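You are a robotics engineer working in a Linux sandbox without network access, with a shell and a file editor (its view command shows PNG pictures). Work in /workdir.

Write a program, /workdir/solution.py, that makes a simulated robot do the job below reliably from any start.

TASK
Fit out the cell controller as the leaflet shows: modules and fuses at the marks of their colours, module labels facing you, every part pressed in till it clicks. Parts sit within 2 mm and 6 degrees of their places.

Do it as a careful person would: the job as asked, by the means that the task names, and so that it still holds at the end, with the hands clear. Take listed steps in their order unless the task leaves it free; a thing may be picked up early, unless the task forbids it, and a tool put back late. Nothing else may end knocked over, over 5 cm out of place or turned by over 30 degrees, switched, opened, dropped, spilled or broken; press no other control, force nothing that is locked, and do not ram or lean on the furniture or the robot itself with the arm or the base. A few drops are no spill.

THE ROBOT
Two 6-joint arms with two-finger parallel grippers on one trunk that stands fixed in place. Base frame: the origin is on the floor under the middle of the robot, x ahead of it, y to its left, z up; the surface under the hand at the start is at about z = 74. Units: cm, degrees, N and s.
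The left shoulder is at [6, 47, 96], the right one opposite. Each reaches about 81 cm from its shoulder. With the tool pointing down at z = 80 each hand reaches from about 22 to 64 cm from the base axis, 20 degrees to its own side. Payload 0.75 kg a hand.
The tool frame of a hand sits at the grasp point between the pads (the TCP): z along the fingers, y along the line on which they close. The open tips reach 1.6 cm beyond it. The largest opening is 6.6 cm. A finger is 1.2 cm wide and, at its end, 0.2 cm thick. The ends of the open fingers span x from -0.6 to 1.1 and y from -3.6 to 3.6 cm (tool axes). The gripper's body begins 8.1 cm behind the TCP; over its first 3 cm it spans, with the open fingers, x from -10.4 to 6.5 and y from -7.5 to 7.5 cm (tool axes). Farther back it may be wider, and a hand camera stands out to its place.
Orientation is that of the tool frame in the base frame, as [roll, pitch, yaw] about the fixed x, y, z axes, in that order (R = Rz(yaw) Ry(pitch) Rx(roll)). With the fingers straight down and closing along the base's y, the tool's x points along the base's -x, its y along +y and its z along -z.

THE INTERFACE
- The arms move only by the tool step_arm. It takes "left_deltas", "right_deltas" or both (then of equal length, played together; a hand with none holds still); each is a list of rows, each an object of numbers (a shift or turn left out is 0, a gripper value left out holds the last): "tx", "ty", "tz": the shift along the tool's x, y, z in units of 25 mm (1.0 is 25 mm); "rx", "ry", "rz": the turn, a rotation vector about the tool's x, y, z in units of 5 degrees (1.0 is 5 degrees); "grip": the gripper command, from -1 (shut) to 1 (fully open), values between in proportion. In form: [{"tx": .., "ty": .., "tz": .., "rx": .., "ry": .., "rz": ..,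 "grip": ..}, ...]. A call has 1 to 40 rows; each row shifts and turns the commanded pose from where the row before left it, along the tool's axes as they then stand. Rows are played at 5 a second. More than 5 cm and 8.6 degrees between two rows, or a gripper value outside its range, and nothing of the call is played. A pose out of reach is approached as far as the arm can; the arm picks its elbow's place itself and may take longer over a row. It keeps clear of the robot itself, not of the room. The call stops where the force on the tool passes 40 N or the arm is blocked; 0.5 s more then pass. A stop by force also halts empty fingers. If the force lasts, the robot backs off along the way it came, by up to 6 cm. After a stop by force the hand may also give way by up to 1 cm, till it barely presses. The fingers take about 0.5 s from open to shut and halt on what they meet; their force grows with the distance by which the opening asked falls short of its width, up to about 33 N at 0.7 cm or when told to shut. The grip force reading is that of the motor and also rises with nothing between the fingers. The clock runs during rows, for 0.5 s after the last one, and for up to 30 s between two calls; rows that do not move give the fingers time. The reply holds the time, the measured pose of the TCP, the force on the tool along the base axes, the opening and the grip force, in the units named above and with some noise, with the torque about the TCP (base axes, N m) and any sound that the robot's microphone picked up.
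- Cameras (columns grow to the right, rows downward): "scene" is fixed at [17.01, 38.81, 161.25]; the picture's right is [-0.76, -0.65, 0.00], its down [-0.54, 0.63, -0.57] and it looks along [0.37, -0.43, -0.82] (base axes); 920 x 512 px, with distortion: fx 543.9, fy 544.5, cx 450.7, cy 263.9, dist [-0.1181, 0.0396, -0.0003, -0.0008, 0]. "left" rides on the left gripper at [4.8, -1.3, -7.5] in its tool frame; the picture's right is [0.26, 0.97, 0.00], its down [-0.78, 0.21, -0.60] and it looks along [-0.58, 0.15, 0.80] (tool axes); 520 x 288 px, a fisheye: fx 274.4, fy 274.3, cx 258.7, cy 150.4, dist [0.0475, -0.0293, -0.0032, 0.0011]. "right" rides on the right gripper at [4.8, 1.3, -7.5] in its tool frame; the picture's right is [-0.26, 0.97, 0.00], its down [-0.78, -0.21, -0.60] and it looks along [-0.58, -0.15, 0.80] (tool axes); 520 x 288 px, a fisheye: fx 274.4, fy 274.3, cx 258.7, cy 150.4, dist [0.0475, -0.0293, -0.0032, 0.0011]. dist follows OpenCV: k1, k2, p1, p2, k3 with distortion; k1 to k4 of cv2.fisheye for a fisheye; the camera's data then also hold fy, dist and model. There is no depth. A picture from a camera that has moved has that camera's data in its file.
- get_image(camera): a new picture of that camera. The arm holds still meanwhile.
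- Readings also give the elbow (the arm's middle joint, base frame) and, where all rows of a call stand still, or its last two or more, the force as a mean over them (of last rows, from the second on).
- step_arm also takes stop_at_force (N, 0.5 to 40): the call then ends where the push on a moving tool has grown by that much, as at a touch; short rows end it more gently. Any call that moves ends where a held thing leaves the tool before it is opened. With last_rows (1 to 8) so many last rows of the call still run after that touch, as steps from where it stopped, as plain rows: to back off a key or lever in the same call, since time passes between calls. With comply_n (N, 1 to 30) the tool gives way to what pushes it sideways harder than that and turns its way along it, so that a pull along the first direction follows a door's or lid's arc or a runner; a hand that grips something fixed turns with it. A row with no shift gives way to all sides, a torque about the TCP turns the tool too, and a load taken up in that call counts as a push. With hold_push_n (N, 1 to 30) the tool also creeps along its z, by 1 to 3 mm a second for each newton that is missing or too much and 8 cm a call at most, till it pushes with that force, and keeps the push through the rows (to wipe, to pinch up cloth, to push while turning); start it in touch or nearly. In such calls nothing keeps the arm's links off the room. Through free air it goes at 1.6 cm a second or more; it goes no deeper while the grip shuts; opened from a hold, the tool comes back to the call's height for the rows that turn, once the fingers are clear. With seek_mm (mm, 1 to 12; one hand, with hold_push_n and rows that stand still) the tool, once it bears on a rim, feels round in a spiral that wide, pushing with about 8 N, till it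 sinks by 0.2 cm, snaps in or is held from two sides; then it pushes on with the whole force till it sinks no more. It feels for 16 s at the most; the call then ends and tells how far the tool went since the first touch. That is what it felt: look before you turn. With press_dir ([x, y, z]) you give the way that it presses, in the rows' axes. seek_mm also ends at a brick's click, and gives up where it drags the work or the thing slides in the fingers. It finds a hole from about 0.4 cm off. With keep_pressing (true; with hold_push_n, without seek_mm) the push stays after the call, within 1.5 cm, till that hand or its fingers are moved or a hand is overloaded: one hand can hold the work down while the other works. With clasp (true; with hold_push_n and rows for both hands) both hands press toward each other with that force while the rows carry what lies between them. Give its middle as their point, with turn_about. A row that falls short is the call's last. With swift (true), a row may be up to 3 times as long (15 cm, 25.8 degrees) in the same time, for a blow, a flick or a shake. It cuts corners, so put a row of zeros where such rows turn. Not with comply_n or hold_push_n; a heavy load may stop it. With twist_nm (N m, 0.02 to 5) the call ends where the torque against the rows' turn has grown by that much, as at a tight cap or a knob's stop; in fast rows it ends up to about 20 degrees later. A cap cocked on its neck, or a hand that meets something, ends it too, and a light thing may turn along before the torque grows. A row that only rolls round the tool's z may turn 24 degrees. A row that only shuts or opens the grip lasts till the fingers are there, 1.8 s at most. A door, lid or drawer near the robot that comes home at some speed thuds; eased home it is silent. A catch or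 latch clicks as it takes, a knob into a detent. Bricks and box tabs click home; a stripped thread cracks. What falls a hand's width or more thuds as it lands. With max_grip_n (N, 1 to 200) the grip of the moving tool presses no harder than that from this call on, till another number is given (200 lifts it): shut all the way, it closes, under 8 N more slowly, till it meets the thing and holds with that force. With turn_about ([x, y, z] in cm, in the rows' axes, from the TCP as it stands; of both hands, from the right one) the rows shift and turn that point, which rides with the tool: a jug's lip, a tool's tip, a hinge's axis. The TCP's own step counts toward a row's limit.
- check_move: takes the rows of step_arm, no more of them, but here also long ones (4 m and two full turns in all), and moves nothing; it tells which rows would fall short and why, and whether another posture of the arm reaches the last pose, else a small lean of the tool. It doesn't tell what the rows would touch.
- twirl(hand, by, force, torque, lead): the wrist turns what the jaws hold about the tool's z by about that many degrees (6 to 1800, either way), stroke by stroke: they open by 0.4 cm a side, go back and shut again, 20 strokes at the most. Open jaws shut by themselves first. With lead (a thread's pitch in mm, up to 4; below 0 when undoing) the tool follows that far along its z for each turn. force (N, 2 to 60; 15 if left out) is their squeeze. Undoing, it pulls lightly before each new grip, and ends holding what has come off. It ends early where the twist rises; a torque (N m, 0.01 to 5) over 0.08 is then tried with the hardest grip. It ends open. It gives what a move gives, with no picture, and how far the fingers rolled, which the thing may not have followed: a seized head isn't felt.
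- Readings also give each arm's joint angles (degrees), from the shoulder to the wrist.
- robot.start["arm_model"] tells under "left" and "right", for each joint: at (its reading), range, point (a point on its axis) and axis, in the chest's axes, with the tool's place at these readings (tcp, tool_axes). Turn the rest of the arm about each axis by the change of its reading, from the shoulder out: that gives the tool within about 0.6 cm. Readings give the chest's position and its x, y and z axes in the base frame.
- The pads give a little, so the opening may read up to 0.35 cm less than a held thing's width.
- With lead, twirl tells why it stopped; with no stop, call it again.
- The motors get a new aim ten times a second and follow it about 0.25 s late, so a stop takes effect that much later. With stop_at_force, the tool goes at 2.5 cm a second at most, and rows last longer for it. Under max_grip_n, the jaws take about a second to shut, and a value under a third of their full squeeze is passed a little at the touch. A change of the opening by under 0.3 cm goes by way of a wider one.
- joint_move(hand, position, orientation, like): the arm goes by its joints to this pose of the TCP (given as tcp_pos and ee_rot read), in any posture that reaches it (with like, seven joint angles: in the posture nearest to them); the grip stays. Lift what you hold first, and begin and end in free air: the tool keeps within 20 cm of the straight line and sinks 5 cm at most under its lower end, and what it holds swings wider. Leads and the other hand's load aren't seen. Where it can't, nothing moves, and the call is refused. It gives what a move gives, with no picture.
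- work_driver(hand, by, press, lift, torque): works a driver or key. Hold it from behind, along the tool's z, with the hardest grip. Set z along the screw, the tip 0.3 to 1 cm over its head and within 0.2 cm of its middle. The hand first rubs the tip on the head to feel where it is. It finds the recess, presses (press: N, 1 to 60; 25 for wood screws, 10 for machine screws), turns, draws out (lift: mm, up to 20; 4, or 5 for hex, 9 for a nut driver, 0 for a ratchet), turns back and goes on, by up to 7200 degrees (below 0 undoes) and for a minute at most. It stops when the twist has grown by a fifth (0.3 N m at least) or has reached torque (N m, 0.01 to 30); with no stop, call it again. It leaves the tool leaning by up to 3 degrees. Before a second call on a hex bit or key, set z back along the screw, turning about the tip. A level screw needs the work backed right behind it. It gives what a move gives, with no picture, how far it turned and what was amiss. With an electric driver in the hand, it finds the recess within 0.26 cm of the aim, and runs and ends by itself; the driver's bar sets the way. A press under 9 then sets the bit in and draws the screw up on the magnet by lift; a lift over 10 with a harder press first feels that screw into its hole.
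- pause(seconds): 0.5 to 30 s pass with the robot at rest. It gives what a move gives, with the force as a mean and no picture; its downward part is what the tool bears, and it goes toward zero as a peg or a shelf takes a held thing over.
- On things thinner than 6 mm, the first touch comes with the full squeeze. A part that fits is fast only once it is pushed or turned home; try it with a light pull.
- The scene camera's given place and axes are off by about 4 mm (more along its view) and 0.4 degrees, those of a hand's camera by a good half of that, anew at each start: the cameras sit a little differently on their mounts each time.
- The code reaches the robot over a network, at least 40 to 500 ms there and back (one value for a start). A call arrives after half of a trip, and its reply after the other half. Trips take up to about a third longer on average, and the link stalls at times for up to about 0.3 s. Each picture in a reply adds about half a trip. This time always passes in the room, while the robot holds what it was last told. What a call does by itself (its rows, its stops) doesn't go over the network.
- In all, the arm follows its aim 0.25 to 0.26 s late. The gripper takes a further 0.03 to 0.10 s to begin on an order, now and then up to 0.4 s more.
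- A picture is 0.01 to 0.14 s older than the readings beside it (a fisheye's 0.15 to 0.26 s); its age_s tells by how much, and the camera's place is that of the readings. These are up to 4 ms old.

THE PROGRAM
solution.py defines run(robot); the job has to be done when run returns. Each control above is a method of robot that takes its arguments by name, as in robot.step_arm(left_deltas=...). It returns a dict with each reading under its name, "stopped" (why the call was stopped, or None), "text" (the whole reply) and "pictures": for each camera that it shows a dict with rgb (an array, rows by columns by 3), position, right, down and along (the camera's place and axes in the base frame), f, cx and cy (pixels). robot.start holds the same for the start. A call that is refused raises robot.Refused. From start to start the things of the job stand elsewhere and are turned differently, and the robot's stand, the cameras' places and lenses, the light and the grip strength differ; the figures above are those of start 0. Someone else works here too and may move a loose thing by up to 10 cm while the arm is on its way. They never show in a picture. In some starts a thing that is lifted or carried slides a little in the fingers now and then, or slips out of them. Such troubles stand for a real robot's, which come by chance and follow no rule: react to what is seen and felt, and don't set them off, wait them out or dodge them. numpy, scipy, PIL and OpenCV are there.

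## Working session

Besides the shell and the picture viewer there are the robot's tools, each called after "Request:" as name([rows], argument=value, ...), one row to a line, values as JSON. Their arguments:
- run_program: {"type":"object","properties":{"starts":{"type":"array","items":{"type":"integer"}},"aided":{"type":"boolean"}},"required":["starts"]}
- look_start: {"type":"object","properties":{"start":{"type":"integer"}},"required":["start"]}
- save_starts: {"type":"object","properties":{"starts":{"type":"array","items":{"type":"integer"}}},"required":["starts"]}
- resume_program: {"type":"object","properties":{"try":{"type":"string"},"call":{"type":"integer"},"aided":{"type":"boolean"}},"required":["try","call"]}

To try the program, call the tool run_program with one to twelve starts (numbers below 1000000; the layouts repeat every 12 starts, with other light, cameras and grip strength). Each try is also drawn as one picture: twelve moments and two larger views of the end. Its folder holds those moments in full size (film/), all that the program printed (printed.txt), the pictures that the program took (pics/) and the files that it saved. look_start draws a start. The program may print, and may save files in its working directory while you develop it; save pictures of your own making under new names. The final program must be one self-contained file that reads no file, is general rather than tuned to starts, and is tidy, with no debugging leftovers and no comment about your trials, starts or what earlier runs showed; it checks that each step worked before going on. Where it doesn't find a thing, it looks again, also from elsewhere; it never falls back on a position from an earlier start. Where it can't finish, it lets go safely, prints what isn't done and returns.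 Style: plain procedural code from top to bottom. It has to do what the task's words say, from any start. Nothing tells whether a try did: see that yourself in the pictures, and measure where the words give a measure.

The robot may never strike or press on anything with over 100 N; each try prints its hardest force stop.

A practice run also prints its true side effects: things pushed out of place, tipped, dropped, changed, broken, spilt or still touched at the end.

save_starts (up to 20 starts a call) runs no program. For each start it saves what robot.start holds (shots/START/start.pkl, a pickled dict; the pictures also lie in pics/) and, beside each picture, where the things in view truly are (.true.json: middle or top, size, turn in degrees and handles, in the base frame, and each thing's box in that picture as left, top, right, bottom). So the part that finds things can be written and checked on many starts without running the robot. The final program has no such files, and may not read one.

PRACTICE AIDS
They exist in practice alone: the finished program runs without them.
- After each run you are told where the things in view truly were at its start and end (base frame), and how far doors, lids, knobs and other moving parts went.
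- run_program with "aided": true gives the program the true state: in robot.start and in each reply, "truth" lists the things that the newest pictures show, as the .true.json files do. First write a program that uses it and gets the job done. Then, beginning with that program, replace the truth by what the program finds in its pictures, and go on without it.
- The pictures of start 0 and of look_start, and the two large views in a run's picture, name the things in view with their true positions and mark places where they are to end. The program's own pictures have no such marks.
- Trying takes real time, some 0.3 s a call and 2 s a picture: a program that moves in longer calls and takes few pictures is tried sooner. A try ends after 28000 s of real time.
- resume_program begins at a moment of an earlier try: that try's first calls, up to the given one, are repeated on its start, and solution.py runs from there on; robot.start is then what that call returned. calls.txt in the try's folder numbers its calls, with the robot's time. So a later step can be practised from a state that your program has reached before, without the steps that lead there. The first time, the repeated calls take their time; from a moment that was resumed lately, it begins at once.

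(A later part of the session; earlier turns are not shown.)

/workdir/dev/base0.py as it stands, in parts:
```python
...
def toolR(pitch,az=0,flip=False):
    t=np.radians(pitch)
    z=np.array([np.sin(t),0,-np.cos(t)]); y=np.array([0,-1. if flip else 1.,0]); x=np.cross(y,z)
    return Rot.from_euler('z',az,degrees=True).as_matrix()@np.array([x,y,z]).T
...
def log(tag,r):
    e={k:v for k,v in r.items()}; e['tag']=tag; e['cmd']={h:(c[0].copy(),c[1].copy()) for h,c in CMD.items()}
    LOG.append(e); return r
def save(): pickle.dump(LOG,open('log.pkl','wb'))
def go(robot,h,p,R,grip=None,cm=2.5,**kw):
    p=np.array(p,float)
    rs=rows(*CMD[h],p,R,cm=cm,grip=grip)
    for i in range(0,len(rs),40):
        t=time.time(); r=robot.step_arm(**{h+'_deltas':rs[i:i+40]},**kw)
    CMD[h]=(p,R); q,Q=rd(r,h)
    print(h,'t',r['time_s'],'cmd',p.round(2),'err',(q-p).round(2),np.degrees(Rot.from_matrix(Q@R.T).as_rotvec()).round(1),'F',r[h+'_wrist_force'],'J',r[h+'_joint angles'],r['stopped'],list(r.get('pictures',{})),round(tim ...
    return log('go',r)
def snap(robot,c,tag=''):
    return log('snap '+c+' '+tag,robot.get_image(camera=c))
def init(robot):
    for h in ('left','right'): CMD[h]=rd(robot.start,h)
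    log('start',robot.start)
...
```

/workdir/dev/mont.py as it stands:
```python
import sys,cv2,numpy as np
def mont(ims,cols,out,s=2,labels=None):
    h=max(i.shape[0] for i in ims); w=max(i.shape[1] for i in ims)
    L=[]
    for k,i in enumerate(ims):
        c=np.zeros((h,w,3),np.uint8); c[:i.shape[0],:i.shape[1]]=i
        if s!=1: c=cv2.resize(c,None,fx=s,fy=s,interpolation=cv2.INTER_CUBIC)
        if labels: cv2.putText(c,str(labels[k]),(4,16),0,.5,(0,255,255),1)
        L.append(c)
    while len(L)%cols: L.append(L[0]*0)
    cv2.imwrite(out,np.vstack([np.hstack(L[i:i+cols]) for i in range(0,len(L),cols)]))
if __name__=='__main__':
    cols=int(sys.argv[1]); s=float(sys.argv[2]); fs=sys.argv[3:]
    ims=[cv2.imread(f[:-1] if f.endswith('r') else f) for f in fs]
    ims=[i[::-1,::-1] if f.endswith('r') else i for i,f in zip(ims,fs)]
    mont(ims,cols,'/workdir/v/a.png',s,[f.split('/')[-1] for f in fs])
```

Request:
run_program(starts=[0,5,9], aided=true)

```text
start 0: the program ran to its end; ended at 250 s after 205 calls; force stops 0; side effects: none; picture: runs/004_start0/film.png
truly, at the start (base frame, cm): power module middle [43.0, 12.4, 77.0], turned -119.0 degrees; terminal plug middle [41.1, -21.5, 75.3], turned -103.0 degrees; network module middle [42.2, 18.8, 77.0], turned -74.0 degrees; input module middle [42.5, 25.5, 77.0], turned -64.0 degrees; terminal plug middle [42.3, -26.0, 75.3], turned -67.0 degrees; drive module middle [52.2, 10.9, 77.0], turned -57.0 degrees; terminal plug middle [46.7, -31.1, 75.3], turned -103.0 degrees; safety module middle [57.9, 18.6, 77.0], turned -106.0 degrees; terminal plug middle [40.4, -36.9, 75.3], turned -53.0 degrees; fibre transceiver middle [66.2, 22.0, 77.0], turned -89.0 degrees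; fibre transceiver middle [66.3, 18.0, 77.0], turned -89.0 degrees; relay middle [44.9, -12.9, 76.0], turned -91.0 degrees; relay middle [56.3, -25.5, 76.0], turned -62.0 degrees; relay middle [59.4, -35.6, 76.0], turned -95.0 degrees; plug-in fuse middle [68.8, -22.4, 75.3], turned -101.0 degrees; plug-in fuse middle [53.8, -36.4, 75.3], turned -104.0 degrees
truly, at the end (base frame, cm): power module middle [43.0, 12.4, 77.0], turned -119.0 degrees; terminal plug middle [41.1, -21.5, 75.3], turned -103.0 degrees; network module middle [42.2, 18.8, 77.0], turned -74.0 degrees; input module middle [42.5, 25.5, 77.0], turned -64.0 degrees; terminal plug middle [42.3, -26.0, 75.3], turned -67.0 degrees; drive module middle [52.2, 10.9, 77.0], turned -57.0 degrees; terminal plug middle [46.7, -31.1, 75.3], turned -103.0 degrees; safety module middle [57.9, 18.6, 77.0], turned -106.0 degrees; terminal plug middle [40.4, -36.9, 75.3], turned -53.0 degrees; fibre transceiver middle [66.2, 22.0, 77.0], turned -89.0 degrees; fibre transceiver middle [66.3, 18.0, 77.0], turned -89.0 degrees; relay middle [44.9, -12.9, 76.0], turned -91.0 degrees; relay middle [56.3, -25.5, 76.0], turned -62.0 degrees; relay middle [59.4, -35.6, 76.0], turned -95.0 degrees; plug-in fuse middle [68.8, -22.4, 75.3], turned -101.0 degrees; plug-in fuse middle [53.8, -36.4, 75.3], turned -104.0 degrees
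1] F [-4.2, 3.8, 0.8] J [45.5, 49.7, 0.0, 56.8, -46.3, 61.3, -96.0] None [] 1.08
left t 181.7 cmd [50. 20. 90.] err [ 0.41 -0.83 -0.55] [0.3 0.3 4.1] F [3.5, -2.6, -1.9] J [32.5, 18.9, 0.0, 106.9, -4.1, 14.6, -174.9] None [] 1.85
left t 186.8 cmd [ 50.   5. 100.] err [ 0.98 -0.24 -0.3 ] [ 0.4 -0.3  4.1] F [-2.7, 4.6, -1.5] J [48.3, 27.3, 0.0, 74.4, -26.3, 38.4, -143.0] None [] 1.72
left t 191.8 cmd [45.  8. 90.] err [ 0.97 -1.12 -0.28] [ 0.5 -0.8  3.3] F [-5.4, 6.2, -0.9] J [48.9, 46.5, 0.0, 49.2, -10.8, 82.1, -101.6] None [] 2.32
left t 197.0 cmd [40. -6. 90.] err [ 2.44 -1.25 -0.19] [ 0.3 -0.7  4.7] F [1.4, -2.4, 1.4] J [64.8, 43.4, 0.0, 68.5, -53.3, 38.2, -106.2] None [] 2.26
left t 201.8 cmd [53.  2. 92.] err [ 1.48 -0.41 -0.31] [ 0.6 -0.3  3.9] F [-3.5, 5.1, 0.3] J [53.7, 46.3, 0.0, 61.8, -58.8, 45.6, -99.3] None [] 1.94
left t 206.9 cmd [56. 20. 86.] err [ 0.28 -0.45 -0.97] [0.3 0.2 4.3] F [4.9, -3.9, -0.8] J [35.0, 37.0, 0.0, 81.0, -28.6, 41.9, -122.7] None [] 2.42
left t 211.2 cmd [45. 22. 86.] err [ 0.49 -1.23 -0.7 ] [ 0.5 -0.   3.9] F [2.8, -2.4, -0.8] J [46.9, 26.8, 0.0, 101.2, -45.9, 49.6, -79.4] None [] 1.56
left t 215.5 cmd [42. 28. 85.] err [-0.07 -1.51 -0.36] [-0.4 -0.4  4.7] F [2.5, -2.4, -0.8] J [37.0, 11.9, 0.0, 136.4, -126.9, 19.1, -35.9] None [] 1.67
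left t 219.8 cmd [52. 30. 84.] err [-0.65 -0.46 -0.13] [-0.1 -0.4  3.9] F [-2.2, 1.2, 0.7] J [29.4, 22.8, 0.0, 115.1, -73.2, 21.7, -81.3] None [] 1.61
left t 224.1 cmd [62. 24. 85.] err [-0.23  0.43  0.04] [-0.4  0.1  4.3] F [-3.6, 1.9, 0.6] J [29.4, 37.8, 0.0, 86.5, -57.0, 27.6, -100.8] None [] 1.66
left t 228.0 cmd [66. 20. 86.] err [ 0.01  0.34 -0.07] [0.1 0.1 4.3] F [-4.8, 2.5, 2.1] J [29.3, 44.1, 0.0, 75.0, -54.2, 22.3, -112.3] None [] 1.17
left t 234.2 cmd [38. 14. 86.] err [ 1.08 -1.41 -0.37] [ 0.6 -0.4  4.1] F [2.9, -3.3, -1.1] J [65.0, 28.6, 0.0, 110.0, -78.5, 51.9, -52.6] None [] 3.13
left t 238.8 cmd [50. 15. 92.] err [ 0.42 -0.63 -0.03] [ 0.1 -0.6  4. ] F [-3.1, 3.5, -0.3] J [45.6, 27.6, 0.0, 85.1, -36.4, 48.5, -110.5] None [] 1.66
left t 244.5 cmd [ 35.  40. 100.] err [-0.9  -1.95 -0.28] [-0.6 -0.6  4.4] F [3.7, -1.4, 1.1] J [17.5, -11.2, 0.0, 114.5, 0.3, 75.8, -158.2] None [] 2.82
right t 248.0 cmd [42. -8. 92.] err [1.16 1.04 0.01] [-0.4 -0.2 -4.1] F [-1.4, -3.4, 1.0] J [60.8, 29.9, 0.0, 85.7, -51.8, 55.1, -87.8] None [] 2.76
left t 249.7 cmd [36. 22. 94.] err [-1.34 10.14  3.62] [17.1 26.7 49.1] F [3.4, -1.6, 0.2] J [24.8, -14.0, 0.0, 122.9, 5.1, 55.6, -174.8] None [] 2.25

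start 5: the program ran to its end; ended at 254 s after 205 calls; force stops 0; side effects: none; picture: runs/004_start5/film.png
truly, at the start (base frame, cm): power module middle [48.3, 12.5, 77.0], turned -106.0 degrees; terminal plug middle [49.3, -24.0, 75.3], turned -96.0 degrees; network module middle [39.6, 10.4, 77.0], turned -87.0 degrees; input module middle [48.7, 28.6, 77.0], turned -72.0 degrees; terminal plug middle [35.3, -26.2, 75.3], turned -110.0 degrees; drive module middle [55.9, 11.5, 77.0], turned -91.0 degrees; terminal plug middle [51.3, -29.6, 75.3], turned -58.0 degrees; safety module middle [58.3, 24.1, 77.0], turned -64.0 degrees; terminal plug middle [59.9, -37.0, 75.3], turned -67.0 degrees; fibre transceiver middle [66.6, 18.4, 77.0], turned -64.0 degrees; fibre transceiver middle [68.3, 14.8, 77.0], turned -64.0 degrees; relay middle [54.8, -22.8, 76.0], turned -122.0 degrees; relay middle [43.9, -18.3, 76.0], turned -99.0 degrees; relay middle [54.5, -38.5, 76.0], turned -103.0 degrees; plug-in fuse middle [57.3, -29.4, 75.3], turned -82.0 degrees; plug-in fuse middle [64.4, -29.1, 75.3], turned -79.0 degrees
truly, at the end (base frame, cm): power module middle [48.3, 12.5, 77.0], turned -106.0 degrees; terminal plug middle [49.3, -24.0, 75.3], turned -96.0 degrees; network module middle [39.6, 10.4, 77.0], turned -87.0 degrees; input module middle [48.7, 28.6, 77.0], turned -72.0 degrees; terminal plug middle [35.3, -26.2, 75.3], turned -110.0 degrees; drive module middle [55.9, 11.5, 77.0], turned -91.0 degrees; terminal plug middle [51.3, -29.6, 75.3], turned -58.0 degrees; safety module middle [58.3, 24.1, 77.0], turned -64.0 degrees; terminal plug middle [59.9, -37.0, 75.3], turned -67.0 degrees; fibre transceiver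 middle [66.6, 18.4, 77.0], turned -64.0 degrees; fibre transceiver middle [68.3, 14.8, 77.0], turned -64.0 degrees; relay middle [54.8, -22.8, 76.0], turned -122.0 degrees; relay middle [43.9, -18.3, 76.0], turned -99.0 degrees; relay middle [54.5, -38.5, 76.0], turned -103.0 degrees; plug-in fuse middle [57.3, -29.4, 75.3], turned -82.0 degrees; plug-in fuse middle [64.4, -29.1, 75.3], turned -79.0 degrees
] F [-3.8, 4.5, 0.7] J [45.4, 49.2, 0.0, 57.9, -46.6, 61.0, -95.1] None [] 1.05
left t 184.4 cmd [50. 20. 90.] err [ 0.43 -0.76 -0.81] [0.6 0.4 4.1] F [2.2, -2.7, -0.7] J [32.4, 19.3, 0.0, 106.9, -4.5, 14.5, -174.7] None [] 1.72
left t 189.6 cmd [ 50.   5. 100.] err [ 1.16 -0.24 -0.15] [ 0.5 -0.1  4.1] F [-3.6, 4.3, -0.5] J [48.1, 27.5, 0.0, 73.8, -25.7, 38.9, -143.7] None [] 2.19
left t 194.7 cmd [45.  8. 90.] err [ 1.06 -0.91 -0.08] [ 0.4 -0.7  3.3] F [-5.8, 5.2, -0.4] J [48.6, 46.1, 0.0, 49.6, -10.7, 82.0, -101.8] None [] 2.2
left t 199.9 cmd [40. -6. 90.] err [ 2.58 -1.05 -0.48] [ 0.6 -0.3  4.8] F [1.9, -2.8, -0.3] J [64.6, 43.6, 0.0, 68.5, -52.8, 38.2, -106.6] None [] 2.43
left t 204.7 cmd [53.  2. 92.] err [ 1.67 -0.19 -0.14] [ 0.2 -0.2  4.1] F [-3.5, 5.5, 0.4] J [53.4, 46.0, 0.0, 62.0, -58.6, 45.4, -99.2] None [] 2.01
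left t 209.8 cmd [56. 20. 86.] err [ 0.36 -0.17 -0.93] [0.4 0.3 4.3] F [4.0, -3.4, -2.2] J [34.7, 36.8, 0.0, 81.1, -28.3, 42.0, -123.2] None [] 2.37
left t 214.2 cmd [45. 22. 86.] err [ 0.32 -0.93 -0.7 ] [0.4 0.1 4.2] F [3.0, -3.3, -1.5] J [46.8, 26.3, 0.0, 102.0, -45.9, 49.5, -79.1] None [] 1.72
left t 218.5 cmd [42. 28. 85.] err [-0.06 -1.38 -0.33] [-0.3 -0.1  4.9] F [2.2, -2.1, -1.8] J [36.8, 11.7, 0.0, 136.3, -125.8, 18.7, -36.9] None [] 1.8
left t 223.0 cmd [52. 30. 84.] err [-0.72 -0.7   0.07] [-0.4 -0.3  4. ] F [-2.5, 0.8, 1.2] J [29.7, 22.6, 0.0, 115.0, -72.3, 21.8, -82.0] None [] 1.83
left t 227.4 cmd [62. 24. 85.] err [-0.27  0.17  0.07] [-0.5 -0.2  4. ] F [-4.0, 2.3, 1.3] J [29.7, 37.8, 0.0, 86.6, -57.7, 27.4, -100.1] None [] 1.72
left t 231.1 cmd [66. 20. 86.] err [-0.03  0.52  0.02] [0.1 0.1 4.3] F [-4.4, 2.4, 0.1] J [29.2, 43.8, 0.0, 75.4, -54.6, 22.1, -112.0] None [] 1.18
left t 237.3 cmd [38. 14. 86.] err [ 1.04 -1.28 -0.66] [ 0.6 -0.4  4. ] F [1.5, -2.9, -2.9] J [64.9, 28.8, 0.0, 110.5, -79.1, 51.7, -51.8] None [] 3.22
left t 241.8 cmd [50. 15. 92.] err [ 0.42 -0.4   0.13] [ 0.1 -0.6  4.4] F [-2.9, 3.3, -0.2] J [45.4, 27.4, 0.0, 85.2, -36.3, 48.8, -110.4] None [] 1.78
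left t 247.6 cmd [ 35.  40. 100.] err [-1.03 -2.09 -0.22] [-0.4 -0.8  4.3] F [3.2, -2.0, -0.1] J [18.0, -11.5, 0.0, 114.6, 0.0, 75.9, -157.8] None [] 2.77
right t 251.1 cmd [42. -8. 92.] err [ 1.26  0.94 -0.13] [-0.5 -0.1 -3.9] F [-2.5, -4.0, -0.5] J [60.6, 29.9, 0.0, 86.0, -51.8, 54.8, -88.0] None [] 2.67
left t 252.9 cmd [36. 22. 94.] err [-1.35 10.29  3.92] [17.2 26.7 48.9] F [2.3, -0.6, 1.0] J [24.4, -14.2, 0.0, 122.6, 5.3, 56.3, -175.4] None [] 2.46

start 9: the program ran to its end; ended at 256 s after 205 calls; force stops 0; side effects: none; picture: runs/004_start9/film.png
truly, at the start (base frame, cm): power module middle [38.2, 6.4, 77.0], turned -98.0 degrees; terminal plug middle [48.9, -25.5, 75.3], turned -94.0 degrees; network module middle [41.4, 21.1, 77.0], turned -58.0 degrees; input module middle [39.7, 12.8, 77.0], turned -91.0 degrees; terminal plug middle [38.1, -21.1, 75.3], turned -111.0 degrees; drive module middle [54.0, 11.5, 77.0], turned -121.0 degrees; terminal plug middle [39.8, -32.9, 75.3], turned -112.0 degrees; safety module middle [57.8, 23.2, 77.0], turned -91.0 degrees; terminal plug middle [43.7, -40.9, 75.3], turned -60.0 degrees; fibre transceiver middle [65.8, 23.6, 77.0], turned -88.0 degrees; fibre transceiver middle [66.0, 19.6, 77.0], turned -88.0 degrees; relay middle [43.9, -23.2, 76.0], turned -103.0 degrees; relay middle [54.3, -24.5, 76.0], turned -69.0 degrees; relay middle [54.9, -31.8, 76.0], turned -96.0 degrees; plug-in fuse middle [63.5, -22.6, 75.3], turned -81.0 degrees; plug-in fuse middle [60.3, -31.9, 75.3], turned -107.0 degrees
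truly, at the end (base frame, cm): power module middle [38.2, 6.4, 77.0], turned -98.0 degrees; terminal plug middle [48.9, -25.5, 75.3], turned -94.0 degrees; network module middle [41.4, 21.1, 77.0], turned -58.0 degrees; input module middle [39.7, 12.8, 77.0], turned -91.0 degrees; terminal plug middle [38.1, -21.1, 75.3], turned -111.0 degrees; drive module middle [54.0, 11.5, 77.0], turned -121.0 degrees; terminal plug middle [39.8, -32.9, 75.3], turned -112.0 degrees; safety module middle [57.8, 23.2, 77.0], turned -91.0 degrees; terminal plug middle [43.7, -40.9, 75.3], turned -60.0 degrees; fibre transceiver middle [65.8, 23.6, 77.0], turned -88.0 degrees; fibre transceiver middle [66.0, 19.6, 77.0], turned -88.0 degrees; relay middle [43.9, -23.2, 76.0], turned -103.0 degrees; relay middle [54.3, -24.5, 76.0], turned -69.0 degrees; relay middle [54.9, -31.8, 76.0], turned -96.0 degrees; plug-in fuse middle [63.5, -22.6, 75.3], turned -81.0 degrees; plug-in fuse middle [60.3, -31.9, 75.3], turned -107.0 degrees
 [-4.9, 5.3, 0.7] J [45.6, 49.7, 0.0, 57.1, -46.5, 61.5, -95.5] None [] 1.3
left t 185.5 cmd [50. 20. 90.] err [ 0.28 -0.9  -0.64] [0.2 0.4 4. ] F [4.3, -3.3, -1.7] J [32.6, 19.0, 0.0, 107.2, -4.0, 14.2, -174.9] None [] 1.84
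left t 190.7 cmd [ 50.   5. 100.] err [ 1.32 -0.35 -0.3 ] [ 0.4 -0.1  4. ] F [-3.6, 4.2, -0.7] J [48.0, 28.0, 0.0, 73.3, -25.3, 38.9, -144.1] None [] 2.38
left t 195.8 cmd [45.  8. 90.] err [ 1.01 -1.03 -0.13] [ 0.4 -0.6  3.4] F [-4.5, 5.2, -0.6] J [48.7, 46.4, 0.0, 49.2, -10.6, 82.3, -101.7] None [] 2.34
left t 201.0 cmd [40. -6. 90.] err [ 2.43 -1.23 -0.59] [ 0.3 -0.4  4.7] F [1.4, -3.5, 0.5] J [64.8, 43.7, 0.0, 68.6, -53.3, 37.9, -105.9] None [] 2.41
left t 205.9 cmd [53.  2. 92.] err [ 1.41 -0.41 -0.25] [ 0.4 -0.4  4. ] F [-4.0, 5.6, 0.4] J [53.8, 46.2, 0.0, 62.0, -58.9, 45.6, -99.1] None [] 2.05
left t 211.3 cmd [56. 20. 86.] err [ 0.3  -0.5  -1.07] [0.3 0.1 4. ] F [4.9, -4.3, -0.8] J [35.0, 37.0, 0.0, 81.0, -28.5, 41.7, -123.0] None [] 2.35
left t 215.7 cmd [45. 22. 86.] err [ 0.44 -1.15 -0.65] [ 0.2 -0.2  4.2] F [3.2, -3.1, -2.0] J [46.9, 26.5, 0.0, 101.6, -45.9, 49.4, -79.0] None [] 1.7
left t 220.2 cmd [42. 28. 85.] err [-0.13 -1.57 -0.35] [-0.3 -0.1  4.1] F [2.5, -2.4, -2.5] J [36.8, 11.7, 0.0, 136.4, -127.4, 18.4, -36.0] None [] 1.79
left t 224.5 cmd [52. 30. 84.] err [-0.72 -0.8  -0.01] [-0.4 -0.5  3.7] F [-3.3, 1.6, 1.2] J [29.9, 22.7, 0.0, 115.0, -72.8, 21.8, -81.4] None [] 1.63
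left t 229.0 cmd [62. 24. 85.] err [-0.33  0.29 -0.15] [-0.2  0.3  4.2] F [-3.3, 2.0, 2.1] J [29.6, 38.0, 0.0, 86.4, -56.9, 27.8, -101.0] None [] 1.74
left t 232.8 cmd [66. 20. 86.] err [-0.3   0.23 -0.16] [-0.   0.4  4.1] F [-3.6, 3.4, 1.1] J [29.4, 43.8, 0.0, 75.6, -53.9, 22.0, -112.4] None [] 1.07
left t 239.0 cmd [38. 14. 86.] err [ 1.08 -1.73 -0.57] [ 0.6 -0.3  3.8] F [1.8, -3.4, -1.2] J [65.1, 29.1, 0.0, 109.5, -78.4, 51.8, -52.7] None [] 3.21
left t 243.6 cmd [50. 15. 92.] err [ 0.32 -0.6  -0.12] [ 0.1 -0.5  4. ] F [-3.1, 3.2, 0.1] J [45.6, 27.6, 0.0, 85.3, -36.4, 48.4, -110.4] None [] 1.82
left t 249.3 cmd [ 35.  40. 100.] err [-0.99 -2.06 -0.23] [-0.8 -0.7  4. ] F [2.2, -1.7, 0.9] J [17.6, -11.5, 0.0, 114.6, 0.5, 75.8, -158.6] None [] 2.88
right t 252.9 cmd [42. -8. 92.] err [ 1.17  0.88 -0.19] [-0.5  0.1 -4.1] F [-2.8, -3.7, -0.4] J [60.6, 29.8, 0.0, 86.2, -51.7, 54.8, -87.7] None [] 2.89
left t 254.7 cmd [36. 22. 94.] err [-1.33 10.11  3.74] [16.8 26.6 48.7] F [2.3, -1.0, 0.4] J [24.6, -14.1, 0.0, 122.9, 5.6, 55.6, -175.5] None [] 2.24
```

```bash
cd /workdir/runs/004_start0; head -14 printed.txt | cut -c1-200; sed -n 30,36p printed.txt | cut -c1-200; ls pics/*.png | tr '\n' ' '
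```

```text
left t 3.2 cmd [ 35.  40. 100.] err [ 0.13 -0.11 -0.04] [-0.6  0.1  0.2] F [3.4, -1.2, 0.8] J [13.3, -9.9, 0.0, 112.8, 0.6, 77.1, 13.4] None [] 2.72
right t 6.1 cmd [ 35. -45. 100.] err [-0.06  0.14 -0.05] [ 0.5  0.2 -0.3] F [3.1, 0.6, 0.2] J [3.9, -11.6, 0.0, 114.4, 0.5, 77.4, 4.0] None [] 2.21
left t 9.4 cmd [ 35.  40. 100.] err [ 0.   -0.18 -0.13] [-1.   0.2  0.3] F [0.7, -0.5, -0.2] J [13.3, -10.1, 0.0, 113.1, 0.9, 77.0, -76.6] None [] 3.47
left t 12.8 cmd [ 35.  40. 100.] err [-0.06 -0.06 -0.18] [-0.6  0.3  0.6] F [2.6, -1.0, 0.4] J [13.2, -10.1, 0.0, 113.2, 0.7, 77.0, -166.4] None [] 2.59
right t 16.1 cmd [ 35. -45. 100.] err [-0.08  0.18 -0.07] [ 1.  -0.  -0.1] F [0.1, 1.2, -0.1] J [3.7, -11.7, 0.0, 114.6, 0.9, 77.1, -86.5] None [] 3.19
right t 19.4 cmd [ 35. -45. 100.] err [-0.13  0.19 -0.07] [ 0.4  0.2 -1.7] F [-0.4, -0.3, -0.2] J [4.0, -11.7, 0.0, 114.6, 0.4, 77.2, -174.4] None [] 2.44
right t 24.0 cmd [ 50. -15.  92.] err [-0.12 -0.26 -0.03] [-0.2  0.4 -0.1] F [-3.0, -3.4, -0.1] J [44.4, 25.1, 0.0, 89.0, -34.4, 45.2, -115.5] None [] 2.92
right t 28.2 cmd [48. -6. 96.] err [-0.11 -0.22  0.04] [-0.2  0.3  0.1] F [-2.6, -4.4, -0.6] J [54.5, 32.0, 0.0, 71.3, -38.2, 57.6, -110.2] None [] 1.46
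right t 32.3 cmd [52. -4. 88.] err [-0.31 -0.13  0.12] [-0.6  0.5  0.3] F [-3.5, -4.7, -0.2] J [53.6, 44.8, 0.0, 66.2, -47.7, 50.1, -101.4] None [] 1.35
right t 36.0 cmd [56. -6. 85.] err [-0.05 -0.01 -0.03] [-0.4  0.5 -0.1] F [-3.3, -3.8, 1.2] J [49.8, 49.7, 0.0, 65.8, -57.3, 44.0, -94.5] None [] 1.03
right t 40.1 cmd [50.  0. 84.] err [ 0.21 -0.14 -1.39] [-1.   0.6 -0.5] F [2.5, 4.9, -2.1] J [54.8, 49.6, 0.0, 68.2, -49.8, 37.0, -105.7] None [] 1.39
right t 44.2 cmd [44. -2. 88.] err [ 0.34 -0.02 -0.34] [-0.7  0.1  0.2] F [-2.0, -2.6, 0.3] J [64.4, 48.7, 0.0, 62.6, -54.1, 69.0, -80.3] None [] 1.57
right t 48.0 cmd [42. -4. 95.] err [ 0.28 -0.14 -0.88] [-0.7  0.2 -0.8] F [1.8, 3.4, -1.1] J [65.2, 31.1, 0.0, 84.6, -63.3, 57.1, -80.7] None [] 2.14
right t 52.5 cmd [40.  0. 86.] err [0.32 0.27 0.6 ] [ 0.3 -0.3 -0.3] F [0.0, 0.8, 1.8] J [65.6, 35.9, 0.0, 93.1, -82.4, 36.5, -69.1] None [] 1.74
right t 126.5 cmd [ 50. -15.  92.] err [0.59 0.37 0.05] [-0.3 -0.5 -4.1] F [-3.1, -2.7, -0.5] J [45.2, 27.6, 0.0, 85.0, -36.1, 48.7, -111.1] None [] 1.67
right t 132.1 cmd [ 35. -40. 100.] err [-0.89  2.01 -0.04] [ 0.1 -0.6 -4. ] F [3.2, 1.7, 0.1] J [17.8, -11.1, 0.0, 113.9, -0.2, 76.6, -158.1] None [] 2.53
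left t 136.0 cmd [50. 15. 92.] err [-0.46  0.18 -0.08] [-0.   0.7  0.1] F [-3.2, 3.4, 0.1] J [44.6, 24.8, 0.0, 89.4, -34.0, 45.3, -115.3] None [] 3.08
left t 140.3 cmd [48.  6. 96.] err [-0.12  0.29 -0.04] [0.2 0.6 0.2] F [-3.0, 4.0, -0.3] J [54.4, 32.0, 0.0, 71.3, -37.9, 57.7, -110.1] None [] 1.6
left t 144.3 cmd [52.  4. 88.] err [-0.32  0.17 -0.06] [0.5 0.6 0.1] F [-3.4, 4.0, 1.3] J [53.6, 45.0, 0.0, 66.2, -47.6, 50.2, -101.1] None [] 1.33
left t 148.0 cmd [56.  6. 85.] err [-0.05 -0.07  0.17] [-0.   0.3 -0. ] F [-1.4, 2.1, 2.1] J [49.8, 49.5, 0.0, 65.9, -57.5, 43.8, -94.1] None [] 0.99
left t 152.1 cmd [50.  0. 84.] err [-0.02  0.05 -1.1 ] [0.7 0.5 0.7] F [3.0, -4.7, -2.9] J [55.1, 49.2, 0.0, 68.4, -49.7, 37.3, -105.4] None [] 1.38
pics/000_left.png pics/000_right.png pics/000_scene.png pics/010_scene.png pics/015_right.png pics/020_right.png pics/024_right.png pics/029_right.png pics/034_right.png pics/038_right.png pics/043_right.png pics/048_right.png pics/053_right.png pics/058_right.png pics/062_right.png pics/067_right.png pics/072_right.png pics/077_right.png pics/082_right.png pics/087_right.png pics/092_right.png pics/097_right.png pics/101_right.png pics/106_right.png pics/111_right.png pics/115_right.png pics/120_right.png pics/125_right.png pics/131_left.png pics/135_left.png pics/140_left.png pics/144_left.png pics/149_left.png pics/153_left.png pics/158_left.png pics/162_left.png pics/167_left.png pics/171_left.png pics/176_left.png pics/180_left.png pics/185_left.png pics/189_left.png pics/194_left.png pics/198_left.png pics/203_left.png pics/207_left.png pics/211_left.png pics/216_left.png pics/220_left.png pics/224_left.png pics/229_left.png pics/233_left.png pics/238_left.png pics/239_scene.png 
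```

```bash
cd /workdir/runs/004_start0/pics; python3 /workdir/dev/mont.py 3 1.25 015_right.png 024_right.png 029_right.png 034_right.png 087_right.png 097_right.png 106_right.png 111_right.png 135_left.png 144_left.png 211_left.png 220_left.png
```

```text
(no output)
```

View /workdir/v/a.png

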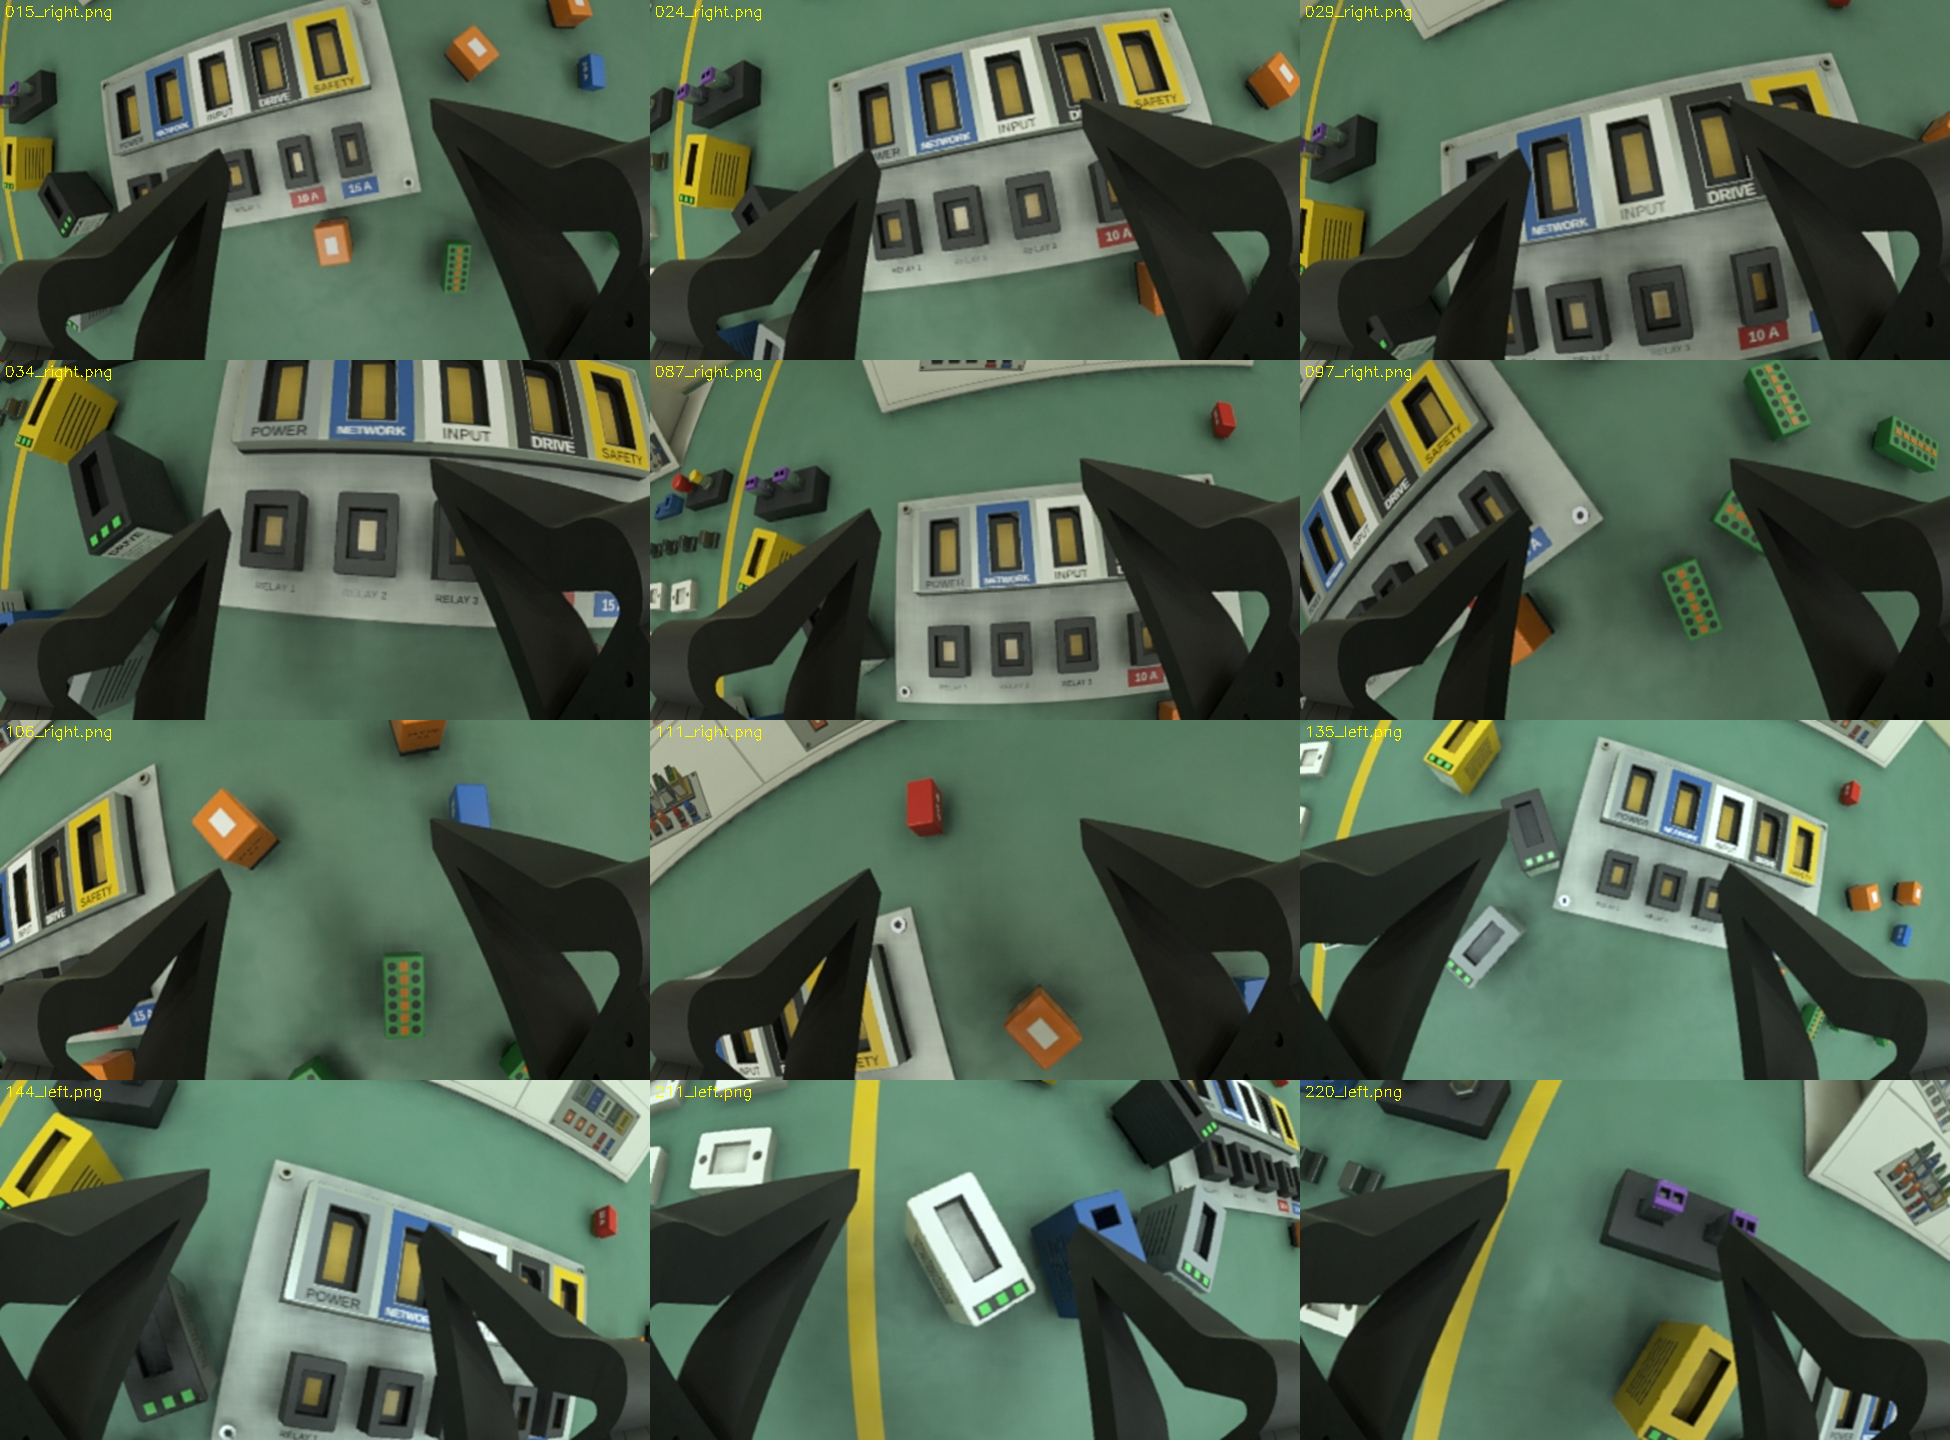

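```bash
cd /workdir; python3 - <<'EOF'
s=open('dev/base0.py').read()
s=s.replace("    print(h,'t',r","    P(h,'t',r").replace("LOG=[]","LOG=[]\ndef P(*a): print(*a,file=open('out.txt','a'))")
s+='''
def camgo(robot,h,campos,R,**kw):
    off=np.array([4.8,1.3 if h=='right' else -1.3,-7.5])
    return go(robot,h,np.array(campos)-R@off,R,**kw)
'''
open('dev/base0.py','w').write(s)
EOF
cat dev/base0.py > solution.py; cat >> solution.py <<'EOF'
def run(robot):
    init(robot)
    try:
        # start 3: low side views
        go(robot,'left',[36,30,100],toolR(20))
        go(robot,'right',[36,-30,100],toolR(20))
        # right: relay at 65.5,-12.6 ; fuse 52.4,-21.7 ; plugs 40,-15.5 / 40.5,-22.1 / 39.2,-31.5 / 52.4,-38.2
        go(robot,'right',[44,-45,90],toolR(40,35))
        go(robot,'right',[46,-44,78.5],toolR(50,35),cm=1.5); snap(robot,'right')
        go(robot,'right',[50,-42,81],toolR(35,45),cm=1.5); snap(robot,'right')
        go(robot,'right',[55,-39,81],toolR(30,60),cm=1.5); snap(robot,'right')
        go(robot,'right',[53,-39,90],toolR(30,40),cm=1.5)
        go(robot,'right',[47,-27,90],toolR(30,40),cm=1.5)
        go(robot,'right',[48,-26,79.5],toolR(30,40),cm=1.5); snap(robot,'right')
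        go(robot,'right',[48,-26,90],toolR(30,20),cm=1.5)
        go(robot,'right',[46,-6,90],toolR(30,0),cm=1.5)
        go(robot,'right',[46,-6,79],toolR(35,0),cm=1.5); snap(robot,'right')
        go(robot,'right',[53,-6,81],toolR(15,0),cm=1.5); snap(robot,'right')
        go(robot,'right',[46,-15,95],toolR(20,0),cm=1.5)
        # left: input 60.5,28.1; network 43,18.5; holder 72,20
        go(robot,'left',[50,33,90],toolR(40,-20))
        go(robot,'left',[52,32,79],toolR(50,-25),cm=1.5); snap(robot,'left')
        go(robot,'left',[58,38,88],toolR(45,-50),cm=1.5)
        go(robot,'left',[58,37,79],toolR(45,-70),cm=1.5); snap(robot,'left')
        go(robot,'left',[58,37,90],toolR(45,-30),cm=1.5)
        go(robot,'left',[66,20,90],toolR(45,-5),cm=1.5)
        go(robot,'left',[68,20,83],toolR(35,-5),cm=1.5); snap(robot,'left')
        go(robot,'left',[60,20,92],toolR(35,-5),cm=1.5)
        # grippers seen by each other
        go(robot,'right',[42,-6,96],toolR(0,0))
        go(robot,'left',[42,10,97],toolR(50,-80)); snap(robot,'left','grip')
        go(robot,'right',[42,-6,96],toolR(0,0),grip=-1); robot.pause(seconds=1); snap(robot,'left','grip')
        go(robot,'right',[42,-6,96],toolR(0,90)); snap(robot,'left','grip')
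        go(robot,'right',[42,-6,96],toolR(0,90),grip=1); robot.pause(seconds=1); snap(robot,'left','grip')
        go(robot,'right',[42,-6,96],toolR(0,90),grip=0); r=robot.pause(seconds=1); P(r['right_opening']); snap(robot,'left','grip')
        go(robot,'right',[42,-12,93],toolR(0,90)); snap(robot,'left','grip')
        go(robot,'right',[42,-12,93],toolR(0,0)); snap(robot,'left','grip')
        go(robot,'left',[38,25,100],toolR(20,0))
        go(robot,'right',[40,-25,110],toolR(50,0))
        for g in np.linspace(1,-1,9):
            r=robot.step_arm(right_deltas=[{'grip':float(g)}]*3); P(g,r['right_opening'],r['right_finger_force']); log('grip',r); snap(robot,'right','fing')
    finally:
        save()
EOF
```

```text
(no output)
```

Request:
run_program(starts=[3], aided=true)

```text
start 3: the program ran to its end; ended at 95 s after 69 calls; force stops 0; side effects: none; picture: runs/005_start3/film.png
truly, at the start (base frame, cm): power module middle [43.0, 8.5, 77.0], turned -122.0 degrees; terminal plug middle [40.5, -22.1, 75.3], turned -52.0 degrees; network module middle [43.0, 18.5, 77.0], turned -107.0 degrees; input module middle [60.5, 28.1, 77.0], turned -88.0 degrees; terminal plug middle [40.0, -15.5, 75.3], turned -126.0 degrees; drive module middle [53.4, 10.4, 77.0], turned -126.0 degrees; terminal plug middle [39.2, -31.5, 75.3], turned -76.0 degrees; safety module middle [64.5, 10.9, 77.0], turned -81.0 degrees; terminal plug middle [52.4, -38.2, 75.3], turned -72.0 degrees; fibre transceiver middle [72.2, 22.0, 77.0], turned -98.0 degrees; fibre transceiver middle [71.6, 18.0, 77.0], turned -98.0 degrees; relay middle [65.5, -12.6, 76.0], turned -84.0 degrees; relay middle [54.5, -27.4, 76.0], turned -76.0 degrees; relay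 middle [56.6, -33.0, 76.0], turned -83.0 degrees; plug-in fuse middle [59.7, -22.1, 75.3], turned -71.0 degrees; plug-in fuse middle [52.4, -21.7, 75.3], turned -90.0 degrees
truly, at the end (base frame, cm): power module middle [43.0, 8.5, 77.0], turned -122.0 degrees; terminal plug middle [40.5, -22.1, 75.3], turned -52.0 degrees; network module middle [43.0, 18.5, 77.0], turned -107.0 degrees; input module middle [60.5, 28.1, 77.0], turned -88.0 degrees; terminal plug middle [40.0, -15.5, 75.3], turned -126.0 degrees; drive module middle [53.4, 10.4, 77.0], turned -126.0 degrees; terminal plug middle [39.2, -31.5, 75.3], turned -76.0 degrees; safety module middle [64.5, 10.9, 77.0], turned -81.0 degrees; terminal plug middle [52.4, -38.2, 75.3], turned -72.0 degrees; fibre transceiver middle [72.2, 22.0, 77.0], turned -98.0 degrees; fibre transceiver middle [71.6, 18.0, 77.0], turned -98.0 degrees; relay middle [65.5, -12.6, 76.0], turned -84.0 degrees; relay middle [54.5, -27.4, 76.0], turned -76.0 degrees; relay middle [56.6, -33.0, 76.0], turned -83.0 degrees; plug-in fuse middle [59.7, -22.1, 75.3], turned -71.0 degrees; plug-in fuse middle [52.4, -21.7, 75.3], turned -90.0 degrees
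```

```bash
cd /workdir/runs/005_start3/pics; tail -10 ../out.txt | cut -c1-150; F=($(ls *.png | grep -v ^000)); echo ${F[@]}; python3 /workdir/dev/mont.py 3 1.25 $(for f in ${F[@]:0:9}; do echo ${f}r; done); cp /workdir/v/a.png /workdir/v/b.png;  python3 /workdir/dev/mont.py 3 1.25 $(for f in ${F[@]:9:9}; do echo ${f}r; done)
```

```text
right t 80.6 cmd [ 40. -25. 110.] err [ 0.07  0.01 -0.07] [-0.3  0.4 -0.2] F [3.3, 1.7, 1.5] J [49.5, -12.6, 0.0, 109.6, -45.0, 55.5, 66.7] None [] 1.
1.0 6.59 0.2
0.75 5.82 0.1
0.5 4.99 0.1
0.25 4.12 0.0
0.0 3.29 0.0
-0.25 2.5 0.0
-0.5 1.59 0.0
-0.75 0.79 0.1
-1.0 0.0 19.0
006_right.png 008_right.png 011_right.png 016_right.png 021_right.png 023_right.png 028_left.png 032_left.png 037_left.png 042_left.png 046_left.png 048_left.png 052_left.png 055_left.png 057_left.png 060_left.png 065_right.png 067_right.png 069_right.png 072_right.png 074_right.png 076_right.png 078_right.png 081_right.png 083_right.png
```

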